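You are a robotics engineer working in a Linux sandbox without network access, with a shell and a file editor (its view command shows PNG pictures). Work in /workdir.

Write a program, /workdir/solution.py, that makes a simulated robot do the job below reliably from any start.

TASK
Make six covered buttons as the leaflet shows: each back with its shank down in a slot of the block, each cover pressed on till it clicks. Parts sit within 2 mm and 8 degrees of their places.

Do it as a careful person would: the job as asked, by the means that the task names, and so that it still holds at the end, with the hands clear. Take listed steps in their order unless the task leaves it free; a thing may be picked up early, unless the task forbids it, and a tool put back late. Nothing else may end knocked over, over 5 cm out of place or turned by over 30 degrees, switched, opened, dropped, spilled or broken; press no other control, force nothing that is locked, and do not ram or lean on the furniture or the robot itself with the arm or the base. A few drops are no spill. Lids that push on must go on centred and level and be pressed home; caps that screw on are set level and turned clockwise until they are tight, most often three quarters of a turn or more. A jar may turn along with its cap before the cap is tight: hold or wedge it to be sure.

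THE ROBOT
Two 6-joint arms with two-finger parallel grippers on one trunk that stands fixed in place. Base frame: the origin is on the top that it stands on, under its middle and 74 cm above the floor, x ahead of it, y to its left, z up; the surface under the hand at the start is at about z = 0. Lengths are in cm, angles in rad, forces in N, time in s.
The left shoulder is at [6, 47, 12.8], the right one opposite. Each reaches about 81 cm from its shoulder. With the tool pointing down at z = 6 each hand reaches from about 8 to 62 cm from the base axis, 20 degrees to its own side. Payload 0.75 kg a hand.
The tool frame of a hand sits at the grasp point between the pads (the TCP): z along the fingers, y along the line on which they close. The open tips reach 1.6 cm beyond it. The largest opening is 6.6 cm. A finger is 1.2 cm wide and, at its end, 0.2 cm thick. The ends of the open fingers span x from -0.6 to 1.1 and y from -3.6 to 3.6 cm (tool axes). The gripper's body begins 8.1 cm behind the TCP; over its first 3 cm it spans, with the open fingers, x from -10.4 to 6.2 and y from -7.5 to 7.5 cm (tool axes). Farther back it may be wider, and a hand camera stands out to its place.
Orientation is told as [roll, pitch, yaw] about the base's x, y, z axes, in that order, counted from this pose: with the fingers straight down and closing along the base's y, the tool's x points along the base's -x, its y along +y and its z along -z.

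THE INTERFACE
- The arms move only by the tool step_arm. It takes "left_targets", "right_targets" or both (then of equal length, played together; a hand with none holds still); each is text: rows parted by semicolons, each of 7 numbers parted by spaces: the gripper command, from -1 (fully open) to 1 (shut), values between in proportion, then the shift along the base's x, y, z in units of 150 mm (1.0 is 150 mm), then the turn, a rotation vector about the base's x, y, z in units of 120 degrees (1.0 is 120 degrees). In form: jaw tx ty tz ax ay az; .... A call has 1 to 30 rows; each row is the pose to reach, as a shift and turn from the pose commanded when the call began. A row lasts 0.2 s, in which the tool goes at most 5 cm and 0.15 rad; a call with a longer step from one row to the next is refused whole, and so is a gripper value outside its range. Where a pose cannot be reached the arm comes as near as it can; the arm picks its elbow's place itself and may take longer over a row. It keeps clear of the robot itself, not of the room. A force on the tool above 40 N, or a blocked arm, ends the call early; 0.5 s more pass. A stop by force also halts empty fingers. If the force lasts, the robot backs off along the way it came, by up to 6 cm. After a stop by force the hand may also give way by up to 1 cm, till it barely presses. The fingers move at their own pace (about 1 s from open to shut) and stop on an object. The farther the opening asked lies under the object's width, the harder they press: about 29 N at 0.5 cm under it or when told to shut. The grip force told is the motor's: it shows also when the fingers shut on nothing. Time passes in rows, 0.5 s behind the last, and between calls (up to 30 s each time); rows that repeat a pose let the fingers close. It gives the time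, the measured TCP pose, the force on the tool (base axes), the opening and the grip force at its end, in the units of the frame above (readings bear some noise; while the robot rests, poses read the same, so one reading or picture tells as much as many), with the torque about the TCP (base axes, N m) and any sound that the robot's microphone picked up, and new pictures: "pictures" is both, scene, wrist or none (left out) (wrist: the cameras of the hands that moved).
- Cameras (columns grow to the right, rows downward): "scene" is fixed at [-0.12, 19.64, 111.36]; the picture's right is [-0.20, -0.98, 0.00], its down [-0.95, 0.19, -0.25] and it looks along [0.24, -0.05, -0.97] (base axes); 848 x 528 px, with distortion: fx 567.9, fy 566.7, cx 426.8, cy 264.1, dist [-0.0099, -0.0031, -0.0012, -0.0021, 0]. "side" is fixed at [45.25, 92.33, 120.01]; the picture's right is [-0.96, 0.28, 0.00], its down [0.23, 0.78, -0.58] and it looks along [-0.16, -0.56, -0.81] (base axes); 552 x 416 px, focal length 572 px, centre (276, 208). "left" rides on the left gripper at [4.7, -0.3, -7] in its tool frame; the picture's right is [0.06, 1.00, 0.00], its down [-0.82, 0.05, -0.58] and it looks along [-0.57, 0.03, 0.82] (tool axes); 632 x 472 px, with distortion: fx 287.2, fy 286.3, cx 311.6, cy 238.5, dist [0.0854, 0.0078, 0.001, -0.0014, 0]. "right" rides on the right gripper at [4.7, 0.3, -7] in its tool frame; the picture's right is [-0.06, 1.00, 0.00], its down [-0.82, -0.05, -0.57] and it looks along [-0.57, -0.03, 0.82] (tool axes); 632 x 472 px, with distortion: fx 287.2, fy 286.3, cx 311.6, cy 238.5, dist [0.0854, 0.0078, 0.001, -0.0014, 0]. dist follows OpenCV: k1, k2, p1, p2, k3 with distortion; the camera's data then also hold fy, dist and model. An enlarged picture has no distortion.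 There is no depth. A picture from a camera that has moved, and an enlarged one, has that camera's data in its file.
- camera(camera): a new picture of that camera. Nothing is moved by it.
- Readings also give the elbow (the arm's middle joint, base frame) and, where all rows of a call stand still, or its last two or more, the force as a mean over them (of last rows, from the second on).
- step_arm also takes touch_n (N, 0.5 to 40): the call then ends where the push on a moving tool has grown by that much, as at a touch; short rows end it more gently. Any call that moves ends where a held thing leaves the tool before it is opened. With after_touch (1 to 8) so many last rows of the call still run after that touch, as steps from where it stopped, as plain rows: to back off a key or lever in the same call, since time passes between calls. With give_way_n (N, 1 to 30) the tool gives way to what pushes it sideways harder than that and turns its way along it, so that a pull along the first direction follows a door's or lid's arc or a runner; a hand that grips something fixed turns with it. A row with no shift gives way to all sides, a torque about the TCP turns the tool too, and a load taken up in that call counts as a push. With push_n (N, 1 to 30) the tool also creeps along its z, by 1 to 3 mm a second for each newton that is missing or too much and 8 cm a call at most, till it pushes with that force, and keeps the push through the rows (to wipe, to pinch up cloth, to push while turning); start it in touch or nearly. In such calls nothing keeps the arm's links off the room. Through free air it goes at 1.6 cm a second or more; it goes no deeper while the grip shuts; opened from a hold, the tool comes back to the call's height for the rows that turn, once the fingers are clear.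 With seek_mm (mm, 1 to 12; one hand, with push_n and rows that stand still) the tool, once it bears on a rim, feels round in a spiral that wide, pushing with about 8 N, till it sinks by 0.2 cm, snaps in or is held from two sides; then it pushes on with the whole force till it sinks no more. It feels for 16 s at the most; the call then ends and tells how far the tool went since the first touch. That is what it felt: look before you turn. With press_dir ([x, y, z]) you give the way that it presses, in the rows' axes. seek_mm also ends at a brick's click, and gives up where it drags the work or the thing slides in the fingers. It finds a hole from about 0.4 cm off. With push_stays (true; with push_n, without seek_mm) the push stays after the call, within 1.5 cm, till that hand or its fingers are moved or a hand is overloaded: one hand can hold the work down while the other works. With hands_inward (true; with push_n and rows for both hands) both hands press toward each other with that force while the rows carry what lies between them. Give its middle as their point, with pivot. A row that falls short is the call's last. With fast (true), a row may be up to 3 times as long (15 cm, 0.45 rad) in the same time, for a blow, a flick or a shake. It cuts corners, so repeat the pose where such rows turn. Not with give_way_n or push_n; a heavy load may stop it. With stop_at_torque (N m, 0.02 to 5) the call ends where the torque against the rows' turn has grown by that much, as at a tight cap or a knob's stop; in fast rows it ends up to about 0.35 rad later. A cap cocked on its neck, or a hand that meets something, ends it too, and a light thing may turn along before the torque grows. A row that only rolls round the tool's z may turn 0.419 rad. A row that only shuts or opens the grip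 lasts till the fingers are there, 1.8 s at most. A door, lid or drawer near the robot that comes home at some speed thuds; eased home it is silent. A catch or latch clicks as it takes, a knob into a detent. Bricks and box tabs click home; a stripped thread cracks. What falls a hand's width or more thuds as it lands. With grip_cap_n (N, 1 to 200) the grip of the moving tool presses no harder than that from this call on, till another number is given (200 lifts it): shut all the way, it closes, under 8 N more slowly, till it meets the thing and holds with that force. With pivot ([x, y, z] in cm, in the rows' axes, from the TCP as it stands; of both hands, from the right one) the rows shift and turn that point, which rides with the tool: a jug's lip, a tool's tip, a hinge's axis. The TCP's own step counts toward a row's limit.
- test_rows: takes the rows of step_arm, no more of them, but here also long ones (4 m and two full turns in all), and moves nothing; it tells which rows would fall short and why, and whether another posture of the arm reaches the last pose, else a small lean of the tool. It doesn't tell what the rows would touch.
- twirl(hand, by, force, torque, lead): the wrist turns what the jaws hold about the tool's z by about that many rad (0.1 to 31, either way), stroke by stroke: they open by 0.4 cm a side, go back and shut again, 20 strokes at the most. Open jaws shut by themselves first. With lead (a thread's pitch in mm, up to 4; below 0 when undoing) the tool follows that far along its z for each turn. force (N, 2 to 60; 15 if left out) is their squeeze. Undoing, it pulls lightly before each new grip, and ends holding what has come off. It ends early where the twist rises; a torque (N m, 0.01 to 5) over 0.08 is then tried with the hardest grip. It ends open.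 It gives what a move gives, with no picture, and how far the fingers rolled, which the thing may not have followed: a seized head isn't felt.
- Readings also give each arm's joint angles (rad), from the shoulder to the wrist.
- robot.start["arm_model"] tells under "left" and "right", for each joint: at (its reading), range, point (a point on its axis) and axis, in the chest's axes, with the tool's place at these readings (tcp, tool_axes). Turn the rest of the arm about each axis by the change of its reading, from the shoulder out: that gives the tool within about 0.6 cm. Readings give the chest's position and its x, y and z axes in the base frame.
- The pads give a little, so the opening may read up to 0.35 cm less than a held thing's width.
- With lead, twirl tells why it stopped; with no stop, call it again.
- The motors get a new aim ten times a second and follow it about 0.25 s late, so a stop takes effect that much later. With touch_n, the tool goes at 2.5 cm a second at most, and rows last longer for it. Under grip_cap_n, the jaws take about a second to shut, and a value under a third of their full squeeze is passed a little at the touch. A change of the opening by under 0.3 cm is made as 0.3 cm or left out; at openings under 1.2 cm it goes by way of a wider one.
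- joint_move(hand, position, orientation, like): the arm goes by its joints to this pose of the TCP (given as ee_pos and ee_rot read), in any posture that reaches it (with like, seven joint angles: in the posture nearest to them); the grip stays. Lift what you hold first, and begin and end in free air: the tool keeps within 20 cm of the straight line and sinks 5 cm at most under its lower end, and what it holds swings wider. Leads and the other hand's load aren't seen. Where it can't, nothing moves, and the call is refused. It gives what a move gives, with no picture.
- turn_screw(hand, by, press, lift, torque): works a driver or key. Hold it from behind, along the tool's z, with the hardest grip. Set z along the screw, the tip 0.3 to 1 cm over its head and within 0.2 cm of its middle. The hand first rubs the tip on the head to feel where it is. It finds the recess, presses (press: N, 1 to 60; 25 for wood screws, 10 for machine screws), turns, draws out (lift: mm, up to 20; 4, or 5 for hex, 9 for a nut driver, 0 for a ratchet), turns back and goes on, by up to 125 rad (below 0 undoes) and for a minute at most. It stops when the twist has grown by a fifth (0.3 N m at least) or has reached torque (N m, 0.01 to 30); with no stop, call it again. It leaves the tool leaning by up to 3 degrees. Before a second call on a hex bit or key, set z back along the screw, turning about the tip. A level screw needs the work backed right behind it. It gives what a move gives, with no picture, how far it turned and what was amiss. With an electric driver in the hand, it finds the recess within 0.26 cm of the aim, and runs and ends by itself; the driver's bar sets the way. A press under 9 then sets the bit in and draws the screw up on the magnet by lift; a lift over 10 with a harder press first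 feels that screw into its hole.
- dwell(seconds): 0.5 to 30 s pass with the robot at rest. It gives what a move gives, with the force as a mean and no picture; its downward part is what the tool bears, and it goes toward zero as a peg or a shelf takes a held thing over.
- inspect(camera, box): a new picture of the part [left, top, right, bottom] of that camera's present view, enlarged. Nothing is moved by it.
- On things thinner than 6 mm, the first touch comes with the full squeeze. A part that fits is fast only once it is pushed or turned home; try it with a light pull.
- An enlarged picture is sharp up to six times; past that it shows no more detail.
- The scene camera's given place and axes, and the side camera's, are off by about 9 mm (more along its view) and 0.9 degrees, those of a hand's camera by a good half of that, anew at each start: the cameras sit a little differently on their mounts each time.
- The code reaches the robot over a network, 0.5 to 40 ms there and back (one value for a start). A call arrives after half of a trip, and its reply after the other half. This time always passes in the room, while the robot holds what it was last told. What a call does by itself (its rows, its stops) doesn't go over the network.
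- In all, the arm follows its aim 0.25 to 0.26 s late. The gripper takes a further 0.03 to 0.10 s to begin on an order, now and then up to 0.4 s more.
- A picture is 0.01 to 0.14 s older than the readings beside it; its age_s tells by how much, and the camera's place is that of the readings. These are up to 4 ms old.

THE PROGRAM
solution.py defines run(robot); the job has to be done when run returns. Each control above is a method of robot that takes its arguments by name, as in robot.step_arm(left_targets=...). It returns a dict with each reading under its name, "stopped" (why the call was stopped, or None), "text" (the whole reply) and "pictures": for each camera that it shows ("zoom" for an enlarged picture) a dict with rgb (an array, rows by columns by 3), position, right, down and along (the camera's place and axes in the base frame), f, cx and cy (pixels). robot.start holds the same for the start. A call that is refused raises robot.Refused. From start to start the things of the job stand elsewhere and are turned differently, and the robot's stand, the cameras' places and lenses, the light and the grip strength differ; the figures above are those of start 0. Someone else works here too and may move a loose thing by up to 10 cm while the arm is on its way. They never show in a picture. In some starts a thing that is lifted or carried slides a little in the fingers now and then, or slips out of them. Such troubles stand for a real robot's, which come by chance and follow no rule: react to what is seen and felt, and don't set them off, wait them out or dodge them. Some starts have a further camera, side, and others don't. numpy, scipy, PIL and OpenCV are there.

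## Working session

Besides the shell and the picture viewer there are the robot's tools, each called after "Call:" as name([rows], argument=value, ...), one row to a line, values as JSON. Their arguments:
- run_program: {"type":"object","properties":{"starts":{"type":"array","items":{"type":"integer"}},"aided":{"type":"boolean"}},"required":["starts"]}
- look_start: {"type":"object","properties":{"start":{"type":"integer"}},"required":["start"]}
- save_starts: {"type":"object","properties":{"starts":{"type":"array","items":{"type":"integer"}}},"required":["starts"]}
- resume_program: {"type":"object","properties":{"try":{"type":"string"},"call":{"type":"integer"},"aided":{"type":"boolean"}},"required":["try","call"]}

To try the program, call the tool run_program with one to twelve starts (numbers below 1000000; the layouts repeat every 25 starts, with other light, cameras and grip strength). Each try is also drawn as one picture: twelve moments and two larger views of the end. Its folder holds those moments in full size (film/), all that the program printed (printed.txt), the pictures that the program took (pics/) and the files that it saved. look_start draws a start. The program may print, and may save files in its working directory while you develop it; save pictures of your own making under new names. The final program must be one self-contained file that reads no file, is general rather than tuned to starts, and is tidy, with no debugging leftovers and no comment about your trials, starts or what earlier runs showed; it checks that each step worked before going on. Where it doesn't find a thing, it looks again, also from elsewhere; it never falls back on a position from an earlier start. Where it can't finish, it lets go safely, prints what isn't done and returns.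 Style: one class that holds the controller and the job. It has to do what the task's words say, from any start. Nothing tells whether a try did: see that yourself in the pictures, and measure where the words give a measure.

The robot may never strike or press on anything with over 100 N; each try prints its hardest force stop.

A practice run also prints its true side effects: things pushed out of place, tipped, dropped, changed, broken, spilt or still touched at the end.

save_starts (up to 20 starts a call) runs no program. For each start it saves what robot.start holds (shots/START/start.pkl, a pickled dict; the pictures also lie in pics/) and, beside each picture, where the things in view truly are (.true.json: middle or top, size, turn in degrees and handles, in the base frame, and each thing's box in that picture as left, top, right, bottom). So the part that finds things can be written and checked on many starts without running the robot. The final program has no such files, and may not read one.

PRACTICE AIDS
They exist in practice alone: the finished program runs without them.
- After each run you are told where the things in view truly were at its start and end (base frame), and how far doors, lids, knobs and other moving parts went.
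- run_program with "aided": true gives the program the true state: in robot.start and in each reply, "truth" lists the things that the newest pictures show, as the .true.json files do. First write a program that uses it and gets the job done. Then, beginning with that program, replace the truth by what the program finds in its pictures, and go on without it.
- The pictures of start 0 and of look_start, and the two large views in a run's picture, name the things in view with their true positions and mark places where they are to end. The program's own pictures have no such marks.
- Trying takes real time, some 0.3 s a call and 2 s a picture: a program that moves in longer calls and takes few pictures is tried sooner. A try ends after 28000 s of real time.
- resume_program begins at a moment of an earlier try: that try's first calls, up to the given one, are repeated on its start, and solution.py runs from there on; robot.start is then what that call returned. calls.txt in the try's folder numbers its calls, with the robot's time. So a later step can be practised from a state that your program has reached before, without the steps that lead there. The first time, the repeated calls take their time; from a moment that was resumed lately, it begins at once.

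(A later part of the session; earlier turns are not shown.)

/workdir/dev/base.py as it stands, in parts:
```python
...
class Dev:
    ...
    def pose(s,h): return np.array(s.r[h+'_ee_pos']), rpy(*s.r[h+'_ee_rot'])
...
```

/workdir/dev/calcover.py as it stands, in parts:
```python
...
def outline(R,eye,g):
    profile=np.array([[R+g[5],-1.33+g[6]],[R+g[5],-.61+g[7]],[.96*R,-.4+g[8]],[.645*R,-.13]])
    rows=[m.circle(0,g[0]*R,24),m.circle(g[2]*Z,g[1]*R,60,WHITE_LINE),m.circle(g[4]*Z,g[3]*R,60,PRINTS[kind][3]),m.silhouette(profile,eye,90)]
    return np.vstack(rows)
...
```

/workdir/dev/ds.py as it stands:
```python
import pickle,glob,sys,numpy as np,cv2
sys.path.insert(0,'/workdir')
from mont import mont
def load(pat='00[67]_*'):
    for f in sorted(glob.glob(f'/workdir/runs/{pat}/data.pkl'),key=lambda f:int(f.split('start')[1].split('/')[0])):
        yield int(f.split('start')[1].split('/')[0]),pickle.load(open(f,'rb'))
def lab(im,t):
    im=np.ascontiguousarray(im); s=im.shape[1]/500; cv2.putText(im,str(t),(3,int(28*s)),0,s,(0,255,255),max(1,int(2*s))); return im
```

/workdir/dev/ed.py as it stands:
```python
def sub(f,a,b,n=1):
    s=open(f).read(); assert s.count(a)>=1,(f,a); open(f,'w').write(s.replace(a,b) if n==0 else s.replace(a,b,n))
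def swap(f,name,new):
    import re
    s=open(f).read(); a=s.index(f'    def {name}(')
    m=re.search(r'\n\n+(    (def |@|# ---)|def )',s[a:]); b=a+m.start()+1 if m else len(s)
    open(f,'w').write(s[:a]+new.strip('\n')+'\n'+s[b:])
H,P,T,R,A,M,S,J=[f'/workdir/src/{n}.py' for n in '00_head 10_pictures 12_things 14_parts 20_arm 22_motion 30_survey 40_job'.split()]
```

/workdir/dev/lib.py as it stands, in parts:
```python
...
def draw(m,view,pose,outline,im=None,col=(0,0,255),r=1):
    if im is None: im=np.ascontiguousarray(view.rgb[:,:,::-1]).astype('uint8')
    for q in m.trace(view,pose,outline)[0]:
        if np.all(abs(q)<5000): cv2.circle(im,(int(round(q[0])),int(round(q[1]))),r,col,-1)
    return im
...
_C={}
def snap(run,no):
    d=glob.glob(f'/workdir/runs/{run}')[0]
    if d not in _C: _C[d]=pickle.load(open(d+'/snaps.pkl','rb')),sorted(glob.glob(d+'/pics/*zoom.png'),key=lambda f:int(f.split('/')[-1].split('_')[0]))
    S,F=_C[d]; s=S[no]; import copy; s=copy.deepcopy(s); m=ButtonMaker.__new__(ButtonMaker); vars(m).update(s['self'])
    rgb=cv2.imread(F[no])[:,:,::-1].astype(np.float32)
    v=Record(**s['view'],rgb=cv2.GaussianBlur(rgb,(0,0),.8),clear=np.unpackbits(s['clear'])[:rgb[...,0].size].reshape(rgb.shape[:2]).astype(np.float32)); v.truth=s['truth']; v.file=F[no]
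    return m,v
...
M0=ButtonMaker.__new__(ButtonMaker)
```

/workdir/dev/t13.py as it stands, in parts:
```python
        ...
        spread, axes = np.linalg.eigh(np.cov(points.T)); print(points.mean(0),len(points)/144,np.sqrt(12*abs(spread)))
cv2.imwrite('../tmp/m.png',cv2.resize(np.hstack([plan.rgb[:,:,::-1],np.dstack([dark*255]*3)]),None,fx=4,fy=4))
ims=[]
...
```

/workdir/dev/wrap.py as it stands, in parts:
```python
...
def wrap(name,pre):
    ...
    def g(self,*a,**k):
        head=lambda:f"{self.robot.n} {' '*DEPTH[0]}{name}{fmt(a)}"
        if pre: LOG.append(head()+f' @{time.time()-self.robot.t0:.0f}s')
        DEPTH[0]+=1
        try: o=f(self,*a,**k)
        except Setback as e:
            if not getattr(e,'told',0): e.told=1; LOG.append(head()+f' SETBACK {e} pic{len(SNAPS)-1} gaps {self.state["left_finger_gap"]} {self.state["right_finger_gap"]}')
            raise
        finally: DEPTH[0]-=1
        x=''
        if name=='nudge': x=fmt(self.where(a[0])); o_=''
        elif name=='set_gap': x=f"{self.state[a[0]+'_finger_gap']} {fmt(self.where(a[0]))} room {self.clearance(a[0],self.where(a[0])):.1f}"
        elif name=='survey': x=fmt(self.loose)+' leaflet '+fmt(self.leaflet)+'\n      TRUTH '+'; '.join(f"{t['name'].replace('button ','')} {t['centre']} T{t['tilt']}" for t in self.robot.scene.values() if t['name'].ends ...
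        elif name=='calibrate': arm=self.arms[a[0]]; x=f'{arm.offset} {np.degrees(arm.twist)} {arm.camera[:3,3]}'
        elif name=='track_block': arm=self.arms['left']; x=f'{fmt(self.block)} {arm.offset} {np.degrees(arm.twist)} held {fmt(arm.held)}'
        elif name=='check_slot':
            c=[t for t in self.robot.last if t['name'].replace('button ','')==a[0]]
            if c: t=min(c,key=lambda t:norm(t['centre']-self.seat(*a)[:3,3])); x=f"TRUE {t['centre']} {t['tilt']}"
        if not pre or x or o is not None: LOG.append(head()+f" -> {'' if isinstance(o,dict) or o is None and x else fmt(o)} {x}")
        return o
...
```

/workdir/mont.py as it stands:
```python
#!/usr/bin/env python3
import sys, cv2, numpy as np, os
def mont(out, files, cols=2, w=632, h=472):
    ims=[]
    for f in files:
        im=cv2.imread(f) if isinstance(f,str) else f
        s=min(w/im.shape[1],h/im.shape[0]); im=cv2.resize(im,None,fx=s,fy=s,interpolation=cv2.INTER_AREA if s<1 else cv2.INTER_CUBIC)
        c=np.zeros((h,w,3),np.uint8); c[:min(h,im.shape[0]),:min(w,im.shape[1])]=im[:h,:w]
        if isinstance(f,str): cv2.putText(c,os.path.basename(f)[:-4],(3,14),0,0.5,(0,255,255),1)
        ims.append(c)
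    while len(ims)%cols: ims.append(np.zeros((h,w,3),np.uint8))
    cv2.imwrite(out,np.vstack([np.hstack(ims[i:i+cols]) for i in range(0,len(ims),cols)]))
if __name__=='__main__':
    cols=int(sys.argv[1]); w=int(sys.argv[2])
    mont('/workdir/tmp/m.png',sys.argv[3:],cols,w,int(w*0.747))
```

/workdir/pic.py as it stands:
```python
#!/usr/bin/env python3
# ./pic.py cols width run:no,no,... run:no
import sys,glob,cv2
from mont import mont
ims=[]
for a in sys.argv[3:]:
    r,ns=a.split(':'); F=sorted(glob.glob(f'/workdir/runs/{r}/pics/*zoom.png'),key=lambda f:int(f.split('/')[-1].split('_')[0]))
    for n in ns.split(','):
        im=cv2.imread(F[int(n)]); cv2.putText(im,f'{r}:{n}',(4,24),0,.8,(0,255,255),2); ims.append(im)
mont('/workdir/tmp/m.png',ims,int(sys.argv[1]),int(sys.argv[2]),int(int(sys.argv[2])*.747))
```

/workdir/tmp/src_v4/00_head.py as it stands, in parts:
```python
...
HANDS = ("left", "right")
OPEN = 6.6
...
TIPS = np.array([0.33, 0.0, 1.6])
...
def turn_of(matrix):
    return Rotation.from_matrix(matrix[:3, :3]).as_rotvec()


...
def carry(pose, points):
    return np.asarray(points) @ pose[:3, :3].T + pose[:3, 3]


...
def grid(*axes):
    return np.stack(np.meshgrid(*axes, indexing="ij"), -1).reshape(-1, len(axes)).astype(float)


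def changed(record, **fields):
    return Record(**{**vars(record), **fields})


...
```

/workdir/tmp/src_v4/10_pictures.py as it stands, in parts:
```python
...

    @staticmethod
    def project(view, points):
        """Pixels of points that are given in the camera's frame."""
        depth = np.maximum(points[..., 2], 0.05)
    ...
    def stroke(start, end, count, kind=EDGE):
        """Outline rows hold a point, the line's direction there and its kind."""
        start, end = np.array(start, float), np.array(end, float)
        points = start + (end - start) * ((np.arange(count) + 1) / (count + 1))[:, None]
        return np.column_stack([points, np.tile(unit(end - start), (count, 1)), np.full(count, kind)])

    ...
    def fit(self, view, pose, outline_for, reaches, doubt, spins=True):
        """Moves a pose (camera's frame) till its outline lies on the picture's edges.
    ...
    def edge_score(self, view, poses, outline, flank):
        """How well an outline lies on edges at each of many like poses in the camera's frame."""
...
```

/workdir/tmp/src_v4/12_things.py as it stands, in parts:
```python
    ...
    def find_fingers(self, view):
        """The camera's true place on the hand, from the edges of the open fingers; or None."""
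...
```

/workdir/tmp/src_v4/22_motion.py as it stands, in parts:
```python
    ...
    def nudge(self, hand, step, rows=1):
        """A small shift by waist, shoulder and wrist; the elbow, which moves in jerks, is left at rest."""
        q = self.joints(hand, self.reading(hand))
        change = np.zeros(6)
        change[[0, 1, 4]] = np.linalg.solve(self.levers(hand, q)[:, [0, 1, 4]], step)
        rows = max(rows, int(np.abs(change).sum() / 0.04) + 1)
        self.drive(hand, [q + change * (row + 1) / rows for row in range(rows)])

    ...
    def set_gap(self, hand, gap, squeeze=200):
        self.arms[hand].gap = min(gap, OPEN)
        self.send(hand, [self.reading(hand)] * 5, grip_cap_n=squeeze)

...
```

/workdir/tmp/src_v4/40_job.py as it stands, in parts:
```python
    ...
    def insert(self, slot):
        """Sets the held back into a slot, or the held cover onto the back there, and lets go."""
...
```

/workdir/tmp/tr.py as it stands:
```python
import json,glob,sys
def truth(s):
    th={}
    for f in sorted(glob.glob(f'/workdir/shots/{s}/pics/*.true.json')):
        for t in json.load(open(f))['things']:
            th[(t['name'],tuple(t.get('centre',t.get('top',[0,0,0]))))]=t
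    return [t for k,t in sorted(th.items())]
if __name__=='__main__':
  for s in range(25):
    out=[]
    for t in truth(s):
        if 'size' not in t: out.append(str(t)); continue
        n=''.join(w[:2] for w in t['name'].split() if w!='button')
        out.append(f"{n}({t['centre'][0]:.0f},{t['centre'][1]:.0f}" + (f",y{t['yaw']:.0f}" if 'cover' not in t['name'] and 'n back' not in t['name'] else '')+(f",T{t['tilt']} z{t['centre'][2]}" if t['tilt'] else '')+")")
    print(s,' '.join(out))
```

```bash
cd /workdir && for d in runs/02[56]*; do echo "$d $(grep -m1 'calibrate(left) ->' $d/log.txt | cut -d'>' -f2) | $(grep -m1 'calibrate(right) ->' $d/log.txt | cut -d']' -f3) | $(grep 'held [ls]' $d/log.txt | sed 's/.*held [a-z ]*\[//; s/\].*//' | awk '{x+=$1;y+=$2;z+=$3;n++}END{printf "%.2f %.2f %.2f",x/n,y/n,z/n}')"; done; sed -n 456,500p runs/026_start97609/log.txt | grep -v plan_grasp | cut -c1-150
```

```text
runs/025_start4402   [0.   0.   0.06] [-0.14 -2.74  2.22] [ 5.33  0.13 -8.09] |  [ 4.77  0.05 -7.06 | 0.30 0.02 0.82
runs/025_start593220   [0.  0.  0.1] [ 0.45 -0.06 -0.89] [ 4.7  -0.01 -7.5 ] |  [ 4.72  0.53 -6.86 | 0.37 0.01 0.78
runs/025_start811003   [ 0.    0.   -0.05] [-0.11 -0.45 -4.95] [ 4.86 -0.03 -7.46] |  [ 4.17  0.36 -6.72 | 0.30 0.01 0.82
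runs/025_start822108   [ 0.    0.   -0.35] [ 3.38 -1.94  0.86] [ 4.44  0.01 -6.35] |  [ 3.69  0.2  -6.08 | 0.38 0.01 0.77
runs/025_start833211   [ 0.    0.   -0.16] [-1.46 -0.86  1.63] [ 4.9  -0.05 -7.02] |  [ 4.5   0.65 -5.86 | 0.27 0.01 0.79
runs/025_start844312   [ 0.    0.   -0.08] [ 2.39  3.08 -0.63] [ 4.41 -0.09 -6.53] |  [ 5.38  0.31 -7.71 | 0.33 0.01 0.88
runs/025_start855413   [ 0.    0.   -0.11] [ 3.65 -0.8  -5.2 ] [ 4.77 -0.06 -7.02] |  [ 4.37  0.18 -7.04 | 0.36 0.00 0.82
runs/025_start866514   [0.   0.   0.13] [-3.12 -2.02  0.71] [ 4.6  -0.25 -7.13] |  [ 4.13  0.25 -7.03 | 0.30 0.02 0.79
runs/025_start877615   [0.   0.   0.03] [ 2.02 -0.79  0.22] [ 4.57 -0.3  -6.39] |  [ 5.28  0.11 -8.1  | 0.28 0.02 0.79
runs/025_start888716   [ 0.    0.   -0.12] [-0.95  0.6   1.34] [ 4.6  -0.6  -7.52] |  [ 4.9   0.15 -6.11 | 0.27 0.03 0.75
runs/025_start899817   [ 0.    0.   -0.28] [1.35 0.29 2.87] [ 4.79 -0.01 -7.45] |  [ 4.55  0.65 -6.84 | 0.26 0.01 0.83
runs/025_start910918   [ 0.    0.   -0.06] [-0.9   3.59  2.97] [ 4.19  0.25 -6.48] |  [ 4.59 -0.27 -6.96 | 0.31 -0.01 0.77
runs/026_start108719   [ 0.    0.   -0.14] [0.2  0.08 1.59] [ 5.37  0.16 -8.03] |  [ 4.88  0.14 -6.89 | 0.28 0.00 0.80
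runs/026_start119821   [ 0.    0.   -0.12] [ 4.16  1.51 -4.5 ] [ 4.38 -0.37 -6.5 ] |  [ 5.29  0.52 -7.77 | 0.34 0.02 0.75
runs/026_start130922   [ 0.    0.   -0.29] [ 2.71 -1.03 -0.75] [ 5.12 -0.33 -6.53] |  [ 5.24  0.63 -7.41 | 0.25 0.02 0.82
runs/026_start142023   [0.   0.   0.13] [-2.63 -0.33  3.8 ] [ 4.51  0.26 -6.09] |  [ 4.55  0.06 -7.37 | 0.31 -0.02 0.90
runs/026_start153124   [ 0.    0.   -0.05] [ 1.67 -0.83  0.83] [ 4.94 -0.39 -7.42] |  [ 5.24  0.88 -8.13 | 0.30 0.03 0.81
runs/026_start31000   [0.   0.   0.07] [-3.75  0.05  1.32] [ 5.    0.31 -7.63] |  [ 4.77  0.5  -7.18 | 0.32 0.00 0.75
runs/026_start42101   [ 0.    0.   -0.14] [-0.48 -0.82  2.47] [ 4.02 -0.23 -5.68] |  [ 4.51  0.29 -7.03 | 0.31 -0.00 0.87
runs/026_start53204   [ 0.    0.   -0.05] [ 0.42 -1.28  0.23] [ 4.24 -0.35 -7.02] |  [ 4.46  0.34 -6.95 | 0.30 0.02 0.73
runs/026_start64305   [ 0.  0. -0.] [-0.87  0.4  -5.29] [ 4.69  0.19 -6.9 ] |  [ 4.63 -0.02 -7.02 | 0.31 -0.00 0.77
runs/026_start75406   [0.   0.   0.12] [-1.7  -1.4   0.47] [ 4.47 -0.29 -6.97] |  [ 4.94  0.13 -7.04 | 0.34 0.02 0.81
runs/026_start86507   [ 0.    0.   -0.15] [-0.72 -2.2  -1.72] [ 4.37  0.03 -6.63] |  [ 4.11 -0.07 -6.04 | 0.34 0.00 0.84
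runs/026_start97609   [ 0.   0.  -0.7] [ 2.25 -2.54 -1.3 ] [ 4.13 -0.55 -6.42] |  [ 4.69  0.56 -6.96 | 0.32 0.19 0.74
605   glance(left, [19.65 -7.12  2.02], 8) -> (yellow cover[20.65 -6.9   1.7 ]t0y-0m0.99) 
607   refit(pic235, yellow cover, [20.65 -6.9   1.7 ]t0y-0) -> [20.62 -6.91  1.64]t0y-0 
610   pick(left, yellow cover[19.65 -7.12  2.02]t0y30m1.00) SETBACK the fingers do not get down beside the yellow cover pic235 gaps 5.86 5.66
610 survey() @1533s
613  find_block(pic236, (15, -10), (48, 38)) -> [33.78 19.69  1.69]t1y-0 
620 survey() ->  (yellow cover[20.14 -6.85  1.4 ]t0y-0m0.98, blue cover[ 56.43 -15.26   1.4 ]t0y0m0.97, orange cover[19.8  10.08  1.4 ]t0y-0m0.96, pin
      TRUTH 
620 do_step(yellow cover, 1) @1562s
620  pick(left, yellow cover[20.14 -6.85  1.4 ]t0y-0m0.98) @1562s
623   glance(left, [20.14 -6.85  1.4 ], 8) -> (yellow cover[20.64 -6.92  1.69]t0y-0m0.99) 
625   refit(pic245, yellow cover, [20.64 -6.92  1.69]t0y-0) -> [20.6  -6.89  1.63]t0y0 
628   nudge(left, [ 0.04  0.03 -0.2 ]) ->  [20.7  -7.05  1.73]t1y-75
629   nudge(left, [-0.01 -0.13  0.28]) ->  [20.62 -7.31  2.1 ]t1y-75
630   nudge(left, [ 0.05  0.08 -0.02]) ->  [20.64 -7.32  2.32]t1y-75
631   nudge(left, [ 0.03  0.09 -0.19]) ->  [20.7  -7.2   2.31]t0y-75
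632   nudge(left, [-0.01 -0.01 -0.19]) ->  [20.74 -7.13  1.79]t0y-75
633   nudge(left, [-0.05 -0.07  0.23]) ->  [20.83 -7.3   2.24]t0y-75
634   set_gap(left, 0) ->  0.0 [20.64 -7.46  2.7 ]t1y-75 room 9.6
635   set_gap(left, 5.70) ->  5.76 [20.6  -7.49  2.93]t1y-75 room 9.6
636   pick(left, yellow cover[20.14 -6.85  1.4 ]t0y-0m0.98) SETBACK the fingers did not close on the yellow cover pic245 gaps 5.76 5.66
636 survey() @1583s
639  find_block(pic246, (15, -10), (48, 38)) -> [33.78 19.68  1.67]t1y-0 
646 survey() ->  (yellow cover[20.14 -6.92  1.4 ]t0y-0m0.98, orange cover[19.8  10.08  1.4 ]t0y-0m0.96, pink cover[39.03 -7.05  2.2 ]t0y-0m0.96, blue 
      TRUTH 
646 do_step(yellow cover, 1) @1612s
646  pick(left, yellow cover[20.14 -6.92  1.4 ]t0y-0m0.98) @1612s
650   glance(left, [20.14 -6.92  1.4 ], 8) -> (yellow cover[20.29 -7.09  1.7 ]t1y-0m0.99) 
652   refit(pic255, yellow cover, [20.29 -7.09  1.7 ]t1y-0) -> [20.26 -7.06  1.65]t1y-0 
655   nudge(left, [-0.03  0.06 -0.1 ]) ->  [20.53 -7.    2.07]t1y15
656   set_gap(left, 0) ->  4.24 [20.46 -6.94  1.95]t1y15 room 10.4
657  insert(1) @1631s
659   refit(pic256, yellow cover, [36.85 19.75  6.97]t3y-60) -> [36.97 19.88  7.08]t3y-60 
659   track_block(pic256) ->  [33.79 19.64  2.  ]t0y-0 [ 0.    0.   -0.76] [ 1.93 -2.38 -1.29] held yellow cover[0.29 0.19 0.31]t0y15m0.00
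661   refit(pic257, yellow cover, [36.84 19.73  4.97]t0y-60) -> [36.84 19.73  4.96]t0y-60 
661   track_block(pic257) ->  [33.81 19.67  2.  ]t0y0 [ 0.    0.   -0.72] [ 2.02 -2.58 -1.29] held yellow cover[0.29 0.19 0.31]t0y15m0.00
```

```bash
cd /workdir/dev && cat > t15.py <<'EOF'
from lib import *
def fout(m):
    strokes = []
    for side in (-1, 1):
        near, far = TIPS + [0.514, side * OPEN / 2, 0], TIPS + [-0.514, side * OPEN / 2, 0]
        strokes += [m.stroke(near + [0, side * 0.076, 0], near + [0.98, side * 1.22, -4], 20),
                    m.stroke(near, far, 12), m.stroke(far, far + [-1.04, 0, -6], 24)]
    return np.vstack(strokes)
if __name__=='__main__':
    m,v=snap('026_start97609',2); c=m.find_fingers(v); print(c[:3,3],m.state['left_finger_gap'],v.size)
    im=draw(m,v,inv(c),fout(m),r=2); cv2.imwrite('../tmp/m.png',im)
    f=m.fit(changed(v,clear=np.ones_like(v.clear)),inv(c),lambda e:fout(m),(2,),(1,.006)); print(f.share)
EOF
python t15.py
```

```text
[ 4.129 -0.552 -6.421] 6.6 [632 472]
0.6276183359061075
```

View /workdir/tmp/m.png

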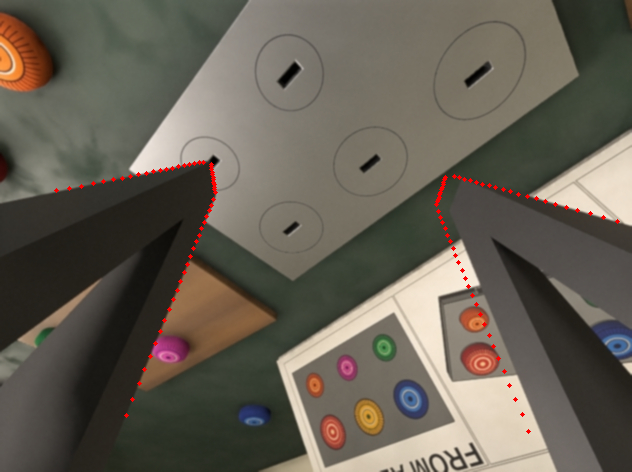

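```bash
cd /workdir/dev && cat > t16.py <<'EOF'
from lib import *
import lib
out=[]
for d in sorted(glob.glob('/workdir/runs/01[568]*')+glob.glob('/workdir/runs/02[356]*')):
    run=d.split('/')[-1]; lib._C.clear(); m0,_=snap(run,0); S,F=list(lib._C.values())[0]
    for hand in HANDS:
        nos=[i for i,s in enumerate(S) if s['view']['hand']==hand and s['self']['state'][hand+'_finger_gap']>6.55][:6]
        out.append(Record(run=run,hand=hand,camera=m0.arms[hand].camera,views=[(F[n],S[n]['view'],S[n]['self']['state'][hand+'_finger_gap']) for n in nos]))
pickle.dump(out,open('../tmp/fingers.pkl','wb')); print(len(out),sum(len(o.views) for o in out))
EOF
python t16.py; cat > t17.py <<'EOF'
from t15 import *
from multiprocessing import Pool
cv2.setNumThreads(1)
def views(o):
    for f,v,g in o.views:
        rgb=cv2.imread(f)[:,:,::-1].astype(np.float32); yield Record(**v,rgb=cv2.GaussianBlur(rgb,(0,0),.8),clear=np.ones(rgb.shape[:2],np.float32))
def job(o):
    m=M0; R=[]; outline=fout(m)
    offsets = grid(np.arange(-1.2, 1.21, 0.06), np.arange(-1.2, 1.21, 0.06), np.arange(-2.1, 2.11, 0.15))
    poses = np.tile(inv(o.camera), (len(offsets), 1, 1)); poses[:, :3, 3] += offsets
    V=list(views(o)); sc=[m.edge_score(v, poses, outline[::2], 2.5) for v in V]; tot=np.sum(sc,0); t3=np.sum(sc[:3],0)
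    for v,s in zip(V,sc):
        R.append([m.fit(v,poses[x.argmax()],lambda e:outline,(6,3,2),(1,.006)) for x in (s,t3,tot)])
    return R
if __name__=='__main__':
    O=pickle.load(open('../tmp/fingers.pkl','rb'))
    pickle.dump(Pool(2).map(job,O),open('../tmp/fingers_res.pkl','wb'))
EOF
time OMP_NUM_THREADS=1 python t17.py; cat > t18.py <<'EOF'
from lib import *
O=pickle.load(open('../tmp/fingers.pkl','rb')); RR=pickle.load(open('../tmp/fingers_res.pkl','rb')); rows=[]; offs=[]
for o,R in zip(O,RR):
    P=np.array([0.33,0,3.])
    ref=max((r[2] for r in R),key=lambda f:f.share)
    med=np.median([carry(r[2].pose,P) for r in R],0); offs.append([*(med-carry(inv(o.camera),P)),*np.degrees(turn_of(ref.pose@o.camera))])
    for i,r in enumerate(R): rows.append([r[0].share,norm(carry(r[0].pose,P)-med),r[1].share,norm(carry(r[1].pose,P)-med),i])
    if max(x[1] for x in rows[-len(R):])>.15 or max(x[3] for x in rows[-len(R):])>.1: print(o.run,o.hand,np.round(rows[-len(R):],2)[:,:4].T.tolist(),np.round(offs[-1],2))
rows=np.array(rows); print(np.std(offs,0),np.abs(offs).max(0))
for lo in np.arange(.5,1,.05):
    k=(rows[:,0]>lo)&(rows[:,0]<=lo+.05)
    if k.any(): print(f'{lo:.2f}',k.sum(),np.percentile(rows[k,1],[50,95,100]))
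EOF
python t18.py
```

```text
132 752
025_start844312 right [[0.86, 0.85, 0.88, 0.9, 0.76, 0.9], [0.0, 0.0, 0.0, 0.01, 1.09, 0.03], [0.85, 0.85, 0.88, 0.9, 0.78, 0.9], [0.0, 0.0, 0.0, 0.01, 0.02, 0.03]] [-0.13  0.1   0.95 -0.66 -0.27 -0.86]
026_start31000 left [[0.88, 0.88, 0.92, 0.91, 0.78, 0.9], [0.0, 0.0, 0.01, 0.01, 1.06, 0.05], [0.88, 0.88, 0.92, 0.91, 0.85, 0.9], [0.0, 0.0, 0.01, 0.01, 0.01, 0.05]] [-0.75 -0.11  0.61  0.04 -0.76 -0.42]
026_start97609 left [[0.61, 0.61, 0.52, 0.84, 0.88, 0.86], [0.57, 0.55, 1.75, 0.01, 0.01, 0.02], [0.9, 0.9, 0.86, 0.84, 0.88, 0.86], [0.0, 0.0, 0.01, 0.01, 0.01, 0.02]] [ 0.6  -0.03 -1.42  1.33  1.23  0.83]
[0.322 0.323 0.637 0.53  0.526 0.344] [0.826 0.982 1.812 1.74  1.705 0.865]
0.50 1 [1.754 1.754 1.754]
0.60 2 [0.559 0.568 0.569]
0.75 3 [1.056 1.086 1.089]
0.80 47 [0.014 0.072 0.074]
0.85 155 [0.01  0.045 0.081]
0.90 337 [0.008 0.055 0.085]
0.95 207 [0.007 0.05  0.073]
real	4m18.514s
user	6m50.045s
sys	1m24.515s
```

```bash
cd /workdir && cat > tmp/e1.py <<'EOF'
import sys; sys.path.insert(0,'dev')
from ed import *
s=open(T).read(); a=s.index('        offsets = grid(np.arange(-1.2'); b=s.index('\n    @staticmethod\n    def darkness')
open(T,'w').write(s[:a]+'''        across, fits = np.arange(-1.32, 1.33, 0.06), []
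        for depth in np.arange(-2.7, 2.71, 0.15):
            poses = np.tile(inv(self.arms[view.hand].camera), (len(across) ** 2, 1, 1))
            poses[:, :3, 3] += grid(across, across, [depth])
            rough = poses[self.edge_score(whole, poses, outline[::2], 2.5).argmax()]
            fits.append(self.fit(whole, rough, lambda eye: outline, (6, 3, 2), (1.0, 0.006)))
        best = max(fits, key=lambda fit: fit.share)
        return inv(best.pose) if best.share > 0.79 else None
'''+s[b:])
EOF
python tmp/e1.py; cd dev; cat > t19.py <<'EOF'
from t17 import *
import time
def job2(o):
    m=M0; m.arms={o.hand:Record(camera=o.camera)}
    return [m.find_fingers(v) for v in views(o)]
if __name__=='__main__':
    O=pickle.load(open('../tmp/fingers.pkl','rb')); RR=pickle.load(open('../tmp/fingers_res.pkl','rb')); E=[]
    for o,R,C in zip(O,RR,Pool(2).map(job2,O)):
        P=np.array([0.33,0,3.]); med=np.median([carry(r[2].pose,P) for r in R],0)
        e=[-1 if c is None else norm(carry(inv(c),P)-med) for c in C]; E+=e
        if min(e)<0 or max(e)>.1: print(o.run,o.hand,np.round(e,2))
    print(np.percentile(E,[50,95,100]))
EOF
time OMP_NUM_THREADS=1 timeout 575 python t19.py
```

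```text
025_start844312 right [ 0.01  0.    0.01  0.01 -1.    0.03]
[0.009 0.055 0.096]
real	9m5.686s
user	15m38.335s
sys	2m1.180s
```

```bash
cd /workdir && grep -n -B6 "SETBACK" runs/026_start119821/log.txt | grep -v "^--" | cut -c1-190 | sed -n 1,50p; grep -n "sweep" runs/026_start119821/log.txt
```

```text
69-72 do_step(large back, 0) @222s
70-72  plan_grasp(left, large back[10.67 32.82  1.5 ]t0y-8m0.96) -> (1.89, [10.87 32.34  2.24]t9y-68) 
71-72  plan_grasp(right, large back[10.67 32.82  1.5 ]t0y-8m0.96) -> (inf, None) 
72-72  pick(left, large back[10.67 32.82  1.5 ]t0y-8m0.96) @223s
73-72   plan_grasp(left, large back[10.67 32.82  1.5 ]t0y-8m0.96, (0, -0.15, 0.15, -0.30, 0.30, -0.45, 0.45, -0.60, 0.60)) -> (1.89, [10.87 32.34  2.24]t9y-68) 
74-74   glance(left, [10.67 32.82  1.5 ], 8) -> () 
75:75   pick(left, large back[10.67 32.82  1.5 ]t0y-8m0.96) SETBACK the large back is not where it was seen pic25 gaps 6.54 6.61
79-      TRUTH 
80-85 do_step(large back, 0) @282s
81-85  plan_grasp(left, large back[ 3.04 27.78  1.5 ]t0y17m0.95) -> (0.81, [ 2.82 27.54  2.3 ]t0y-133) 
82-85  plan_grasp(right, large back[ 3.04 27.78  1.5 ]t0y17m0.95) -> (inf, None) 
83-85  pick(left, large back[ 3.04 27.78  1.5 ]t0y17m0.95) @282s
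84-85   plan_grasp(left, large back[ 3.04 27.78  1.5 ]t0y17m0.95, (0, -0.15, 0.15, -0.30, 0.30, -0.45, 0.45, -0.60, 0.60)) -> (0.81, [ 2.82 27.54  2.3 ]t0y-133) 
85:85   pick(left, large back[ 3.04 27.78  1.5 ]t0y17m0.95) SETBACK no clear way for the left hand pic33 gaps 6.54 6.61
89-      TRUTH 
90-93 do_step(large back, 0) @338s
91-93  plan_grasp(left, large back[ 3.04 27.78  1.5 ]t0y17m0.94) -> (0.81, [ 2.82 27.54  2.3 ]t0y-133) 
92-93  plan_grasp(right, large back[ 3.04 27.78  1.5 ]t0y17m0.94) -> (inf, None) 
93-93  pick(left, large back[ 3.04 27.78  1.5 ]t0y17m0.94) @338s
94-93   plan_grasp(left, large back[ 3.04 27.78  1.5 ]t0y17m0.94, (0, -0.15, 0.15, -0.30, 0.30, -0.45, 0.45, -0.60, 0.60)) -> (0.81, [ 2.82 27.54  2.3 ]t0y-133) 
95:93   pick(left, large back[ 3.04 27.78  1.5 ]t0y17m0.94) SETBACK no clear way for the left hand pic41 gaps 6.54 6.61
99-      TRUTH 
100-101 do_step(large back, 0) @384s
101-101  plan_grasp(left, large back[ 3.04 27.78  1.5 ]t0y17m0.94) -> (0.81, [ 2.82 27.54  2.3 ]t0y-133) 
102-101  plan_grasp(right, large back[ 3.04 27.78  1.5 ]t0y17m0.94) -> (inf, None) 
103-101  pick(left, large back[ 3.04 27.78  1.5 ]t0y17m0.94) @384s
104-101   plan_grasp(left, large back[ 3.04 27.78  1.5 ]t0y17m0.94, (0, -0.15, 0.15, -0.30, 0.30, -0.45, 0.45, -0.60, 0.60)) -> (0.81, [ 2.82 27.54  2.3 ]t0y-133) 
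105:101   pick(left, large back[ 3.04 27.78  1.5 ]t0y17m0.94) SETBACK no clear way for the left hand pic49 gaps 6.54 6.61
109-      TRUTH 
110-109 do_step(large back, 0) @430s
111-109  plan_grasp(left, large back[ 3.04 27.78  1.5 ]t0y17m0.94) -> (0.81, [ 2.82 27.54  2.3 ]t0y-133) 
112-109  plan_grasp(right, large back[ 3.04 27.78  1.5 ]t0y17m0.94) -> (inf, None) 
113-109  pick(left, large back[ 3.04 27.78  1.5 ]t0y17m0.94) @430s
114-109   plan_grasp(left, large back[ 3.04 27.78  1.5 ]t0y17m0.94, (0, -0.15, 0.15, -0.30, 0.30, -0.45, 0.45, -0.60, 0.60)) -> (0.81, [ 2.82 27.54  2.3 ]t0y-133) 
115:109   pick(left, large back[ 3.04 27.78  1.5 ]t0y17m0.94) SETBACK no clear way for the left hand pic57 gaps 6.54 6.61
119-      TRUTH 
120-117 do_step(large back, 0) @473s
121-117  plan_grasp(left, large back[ 3.04 27.78  1.5 ]t0y17m0.94) -> (0.81, [ 2.82 27.54  2.3 ]t0y-133) 
122-117  plan_grasp(right, large back[ 3.04 27.78  1.5 ]t0y17m0.94) -> (inf, None) 
123-117  pick(left, large back[ 3.04 27.78  1.5 ]t0y17m0.94) @474s
124-117   plan_grasp(left, large back[ 3.04 27.78  1.5 ]t0y17m0.94, (0, -0.15, 0.15, -0.30, 0.30, -0.45, 0.45, -0.60, 0.60)) -> (0.81, [ 2.82 27.54  2.3 ]t0y-133) 
125:117   pick(left, large back[ 3.04 27.78  1.5 ]t0y17m0.94) SETBACK no clear way for the left hand pic65 gaps 6.54 6.61
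129-      TRUTH 
130-125 do_step(large back, 0) @512s
131-125  plan_grasp(left, large back[ 3.04 27.78  1.5 ]t0y17m0.94) -> (0.81, [ 2.82 27.54  2.3 ]t0y-133) 
132-125  plan_grasp(right, large back[ 3.04 27.78  1.5 ]t0y17m0.94) -> (inf, None) 
133-125  pick(left, large back[ 3.04 27.78  1.5 ]t0y17m0.94) @513s
134-125   plan_grasp(left, large back[ 3.04 27.78  1.5 ]t0y17m0.94, (0, -0.15, 0.15, -0.30, 0.30, -0.45, 0.45, -0.60, 0.60)) -> (0.81, [ 2.82 27.54  2.3 ]t0y-133) 
135:125   pick(left, large back[ 3.04 27.78  1.5 ]t0y17m0.94) SETBACK no clear way for the left hand pic73 gaps 6.54 6.61
139-      TRUTH 
```

```bash
cd /workdir && cat > dev/drift.py <<'EOF'
import glob,re,sys,numpy as np
for d in sorted(sum((glob.glob(f'/workdir/runs/{p}') for p in sys.argv[1:]),[])):
    L=open(d+'/log.txt').read().split('\n'); dz=[];nn=[]; k=0; hz=[]
    for a,b in zip(L,L[1:]):
        k=k+1 if 'nudge' in a else 0
        if 'set_gap(left, 0)' in b and 'nudge(left' in a:
            f=lambda s:np.array(re.findall(r'\[([^\]]*)\]t',s)[-1].split(),float)
            dz.append((f(b)-f(a))[2]); nn.append(k)
        m=re.search(r'held \w+ cover\[([^\]]*)\]',b)
        if m: hz.append(float(m.group(1).split()[2]))
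    print(d[23:].ljust(7),'dz',np.round([min(dz),max(dz)],2),'nudges',sum(nn),max(nn),'cover z',min(hz),max(hz))
EOF
python dev/drift.py '02[56]*'; sed -n 625,640p runs/026_start97609/calls.txt | cut -c1-330; cat dev/layouts.py | head -40; ls tmp shots | head -80
```

```text
4402    dz [-0.05  0.21] nudges 22 5 cover z 0.21 0.58
593220  dz [-0.16  0.05] nudges 11 2 cover z 0.24 0.56
811003  dz [-0.13  0.45] nudges 20 6 cover z 0.16 0.7
822108  dz [-0.12  0.38] nudges 28 6 cover z 0.44 0.79
833211  dz [-0.08  0.24] nudges 21 5 cover z 0.36 0.77
844312  dz [-0.31  0.09] nudges 44 12 cover z 0.2 0.56
855413  dz [-0.17  0.4 ] nudges 24 6 cover z 0.34 0.64
866514  dz [-0.08  0.02] nudges 18 6 cover z 0.3 0.58
877615  dz [-0.17  0.31] nudges 25 6 cover z 0.27 0.75
888716  dz [-0.33  0.29] nudges 52 11 cover z 0.19 0.58
899817  dz [-0.11  0.15] nudges 34 6 cover z 0.22 0.44
910918  dz [-0.22  0.23] nudges 19 6 cover z 0.31 0.55
108719  dz [-0.24  0.  ] nudges 19 6 cover z 0.26 0.63
119821  dz [-0.09  0.06] nudges 10 4 cover z 0.36 0.48
130922  dz [-0.18  0.  ] nudges 27 6 cover z 0.17 0.59
142023  dz [-0.12  0.39] nudges 23 6 cover z 0.36 0.89
153124  dz [-0.1   0.06] nudges 19 5 cover z 0.33 0.96
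31000   dz [-0.17  0.  ] nudges 17 6 cover z 0.41 0.54
42101   dz [-0.06  0.07] nudges 13 3 cover z 0.32 0.73
53204   dz [-0.06  0.32] nudges 15 3 cover z 0.23 0.52
64305   dz [-0.15  0.02] nudges 19 3 cover z 0.2 0.77
75406   dz [-0.21  0.12] nudges 19 4 cover z 0.23 0.56
86507   dz [-0.12  0.31] nudges 10 2 cover z 0.31 0.65
97609   dz [-0.15  0.53] nudges 32 6 cover z 0.31 0.47
625 1456.6 s inspect
626 1458.2 s step_arm
627 1460.1 s step_arm
628 1461.2 s step_arm
629 1462.3 s step_arm
630 1463.4 s step_arm
631 1464.6 s step_arm
632 1465.7 s step_arm
633 1466.8 s step_arm
634 1468.7 s step_arm
635 1470.8 s step_arm
636 1472.3 s step_arm
637 1479.2 s step_arm
638 1484.0 s step_arm
639 1484.0 s inspect
640 1484.1 s inspect
import sys; sys.path.insert(0,'/workdir/tmp'); sys.path.insert(0,'/workdir')
from tr import truth
import numpy as np,cv2
from mont import mont
ims=[];names=set()
for s in range(25):
    S=2.0; im=np.full((170,320,3),255,np.uint8)
    P=lambda x,y:(int((92-y)*S),int((76-x)*S))
    for t in truth(s):
        if 'size' not in t: continue
        names.add(t['name']); c=t['centre']; a=np.radians(t['yaw']); R=np.array([[np.cos(a),-np.sin(a)],[np.sin(a),np.cos(a)]])
        if t['name'].endswith(('n back','n cover')): cv2.circle(im,P(*c[:2]),int(t['size'][0]/2*S),(0,0,255) if 'cover' in t['name'] else (80,80,80),-1)
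        else:
            q=np.array([[1,1],[1,-1],[-1,-1],[-1,1]])*t['size'][:2]/2@R.T+c[:2]
            cv2.polylines(im,[np.array([P(*p) for p in q])],True,(0,150,0) if 'board' in t['name'] or 'button' in t['name'] else (255,0,0),1)
    for y in(47,-47): cv2.circle(im,P(6,y),int(57*S),(200,200,200),1); cv2.circle(im,P(6,y),int(10*S),(0,0,0),1)
    cv2.circle(im,P(0,0),int(5.5*S),(0,0,0),1); cv2.putText(im,str(s),(3,14),0,.5,(0,0,0)); im[-1]=0; im[:,-1]=0
    ims.append(im)
mont('/workdir/tmp/m.png',ims,5,320,170); print(names)
shots:
0
1
10
11
12
13
14
15
16
17
18
19
2
20
21
22
23
24
3
37706
4
5
6
7
8
9

tmp:
all.py
bench.pkl
c.txt
e1.py
fingers.pkl
fingers_res.pkl
flips.pkl
g0.png
g12.png
g16.png
g20.png
g24.png
g4.png
g8.png
kin.pkl
m.png
m2.png
mb.png
mc.png
partviews.pkl
rect0.png
rect3.png
src_v1
src_v2
src_v3
src_v4
tr.py
truth.txt
```

```bash
cd /workdir && ./pic.py 1 1200 026_start119821:27
```

```text
(no output)
```

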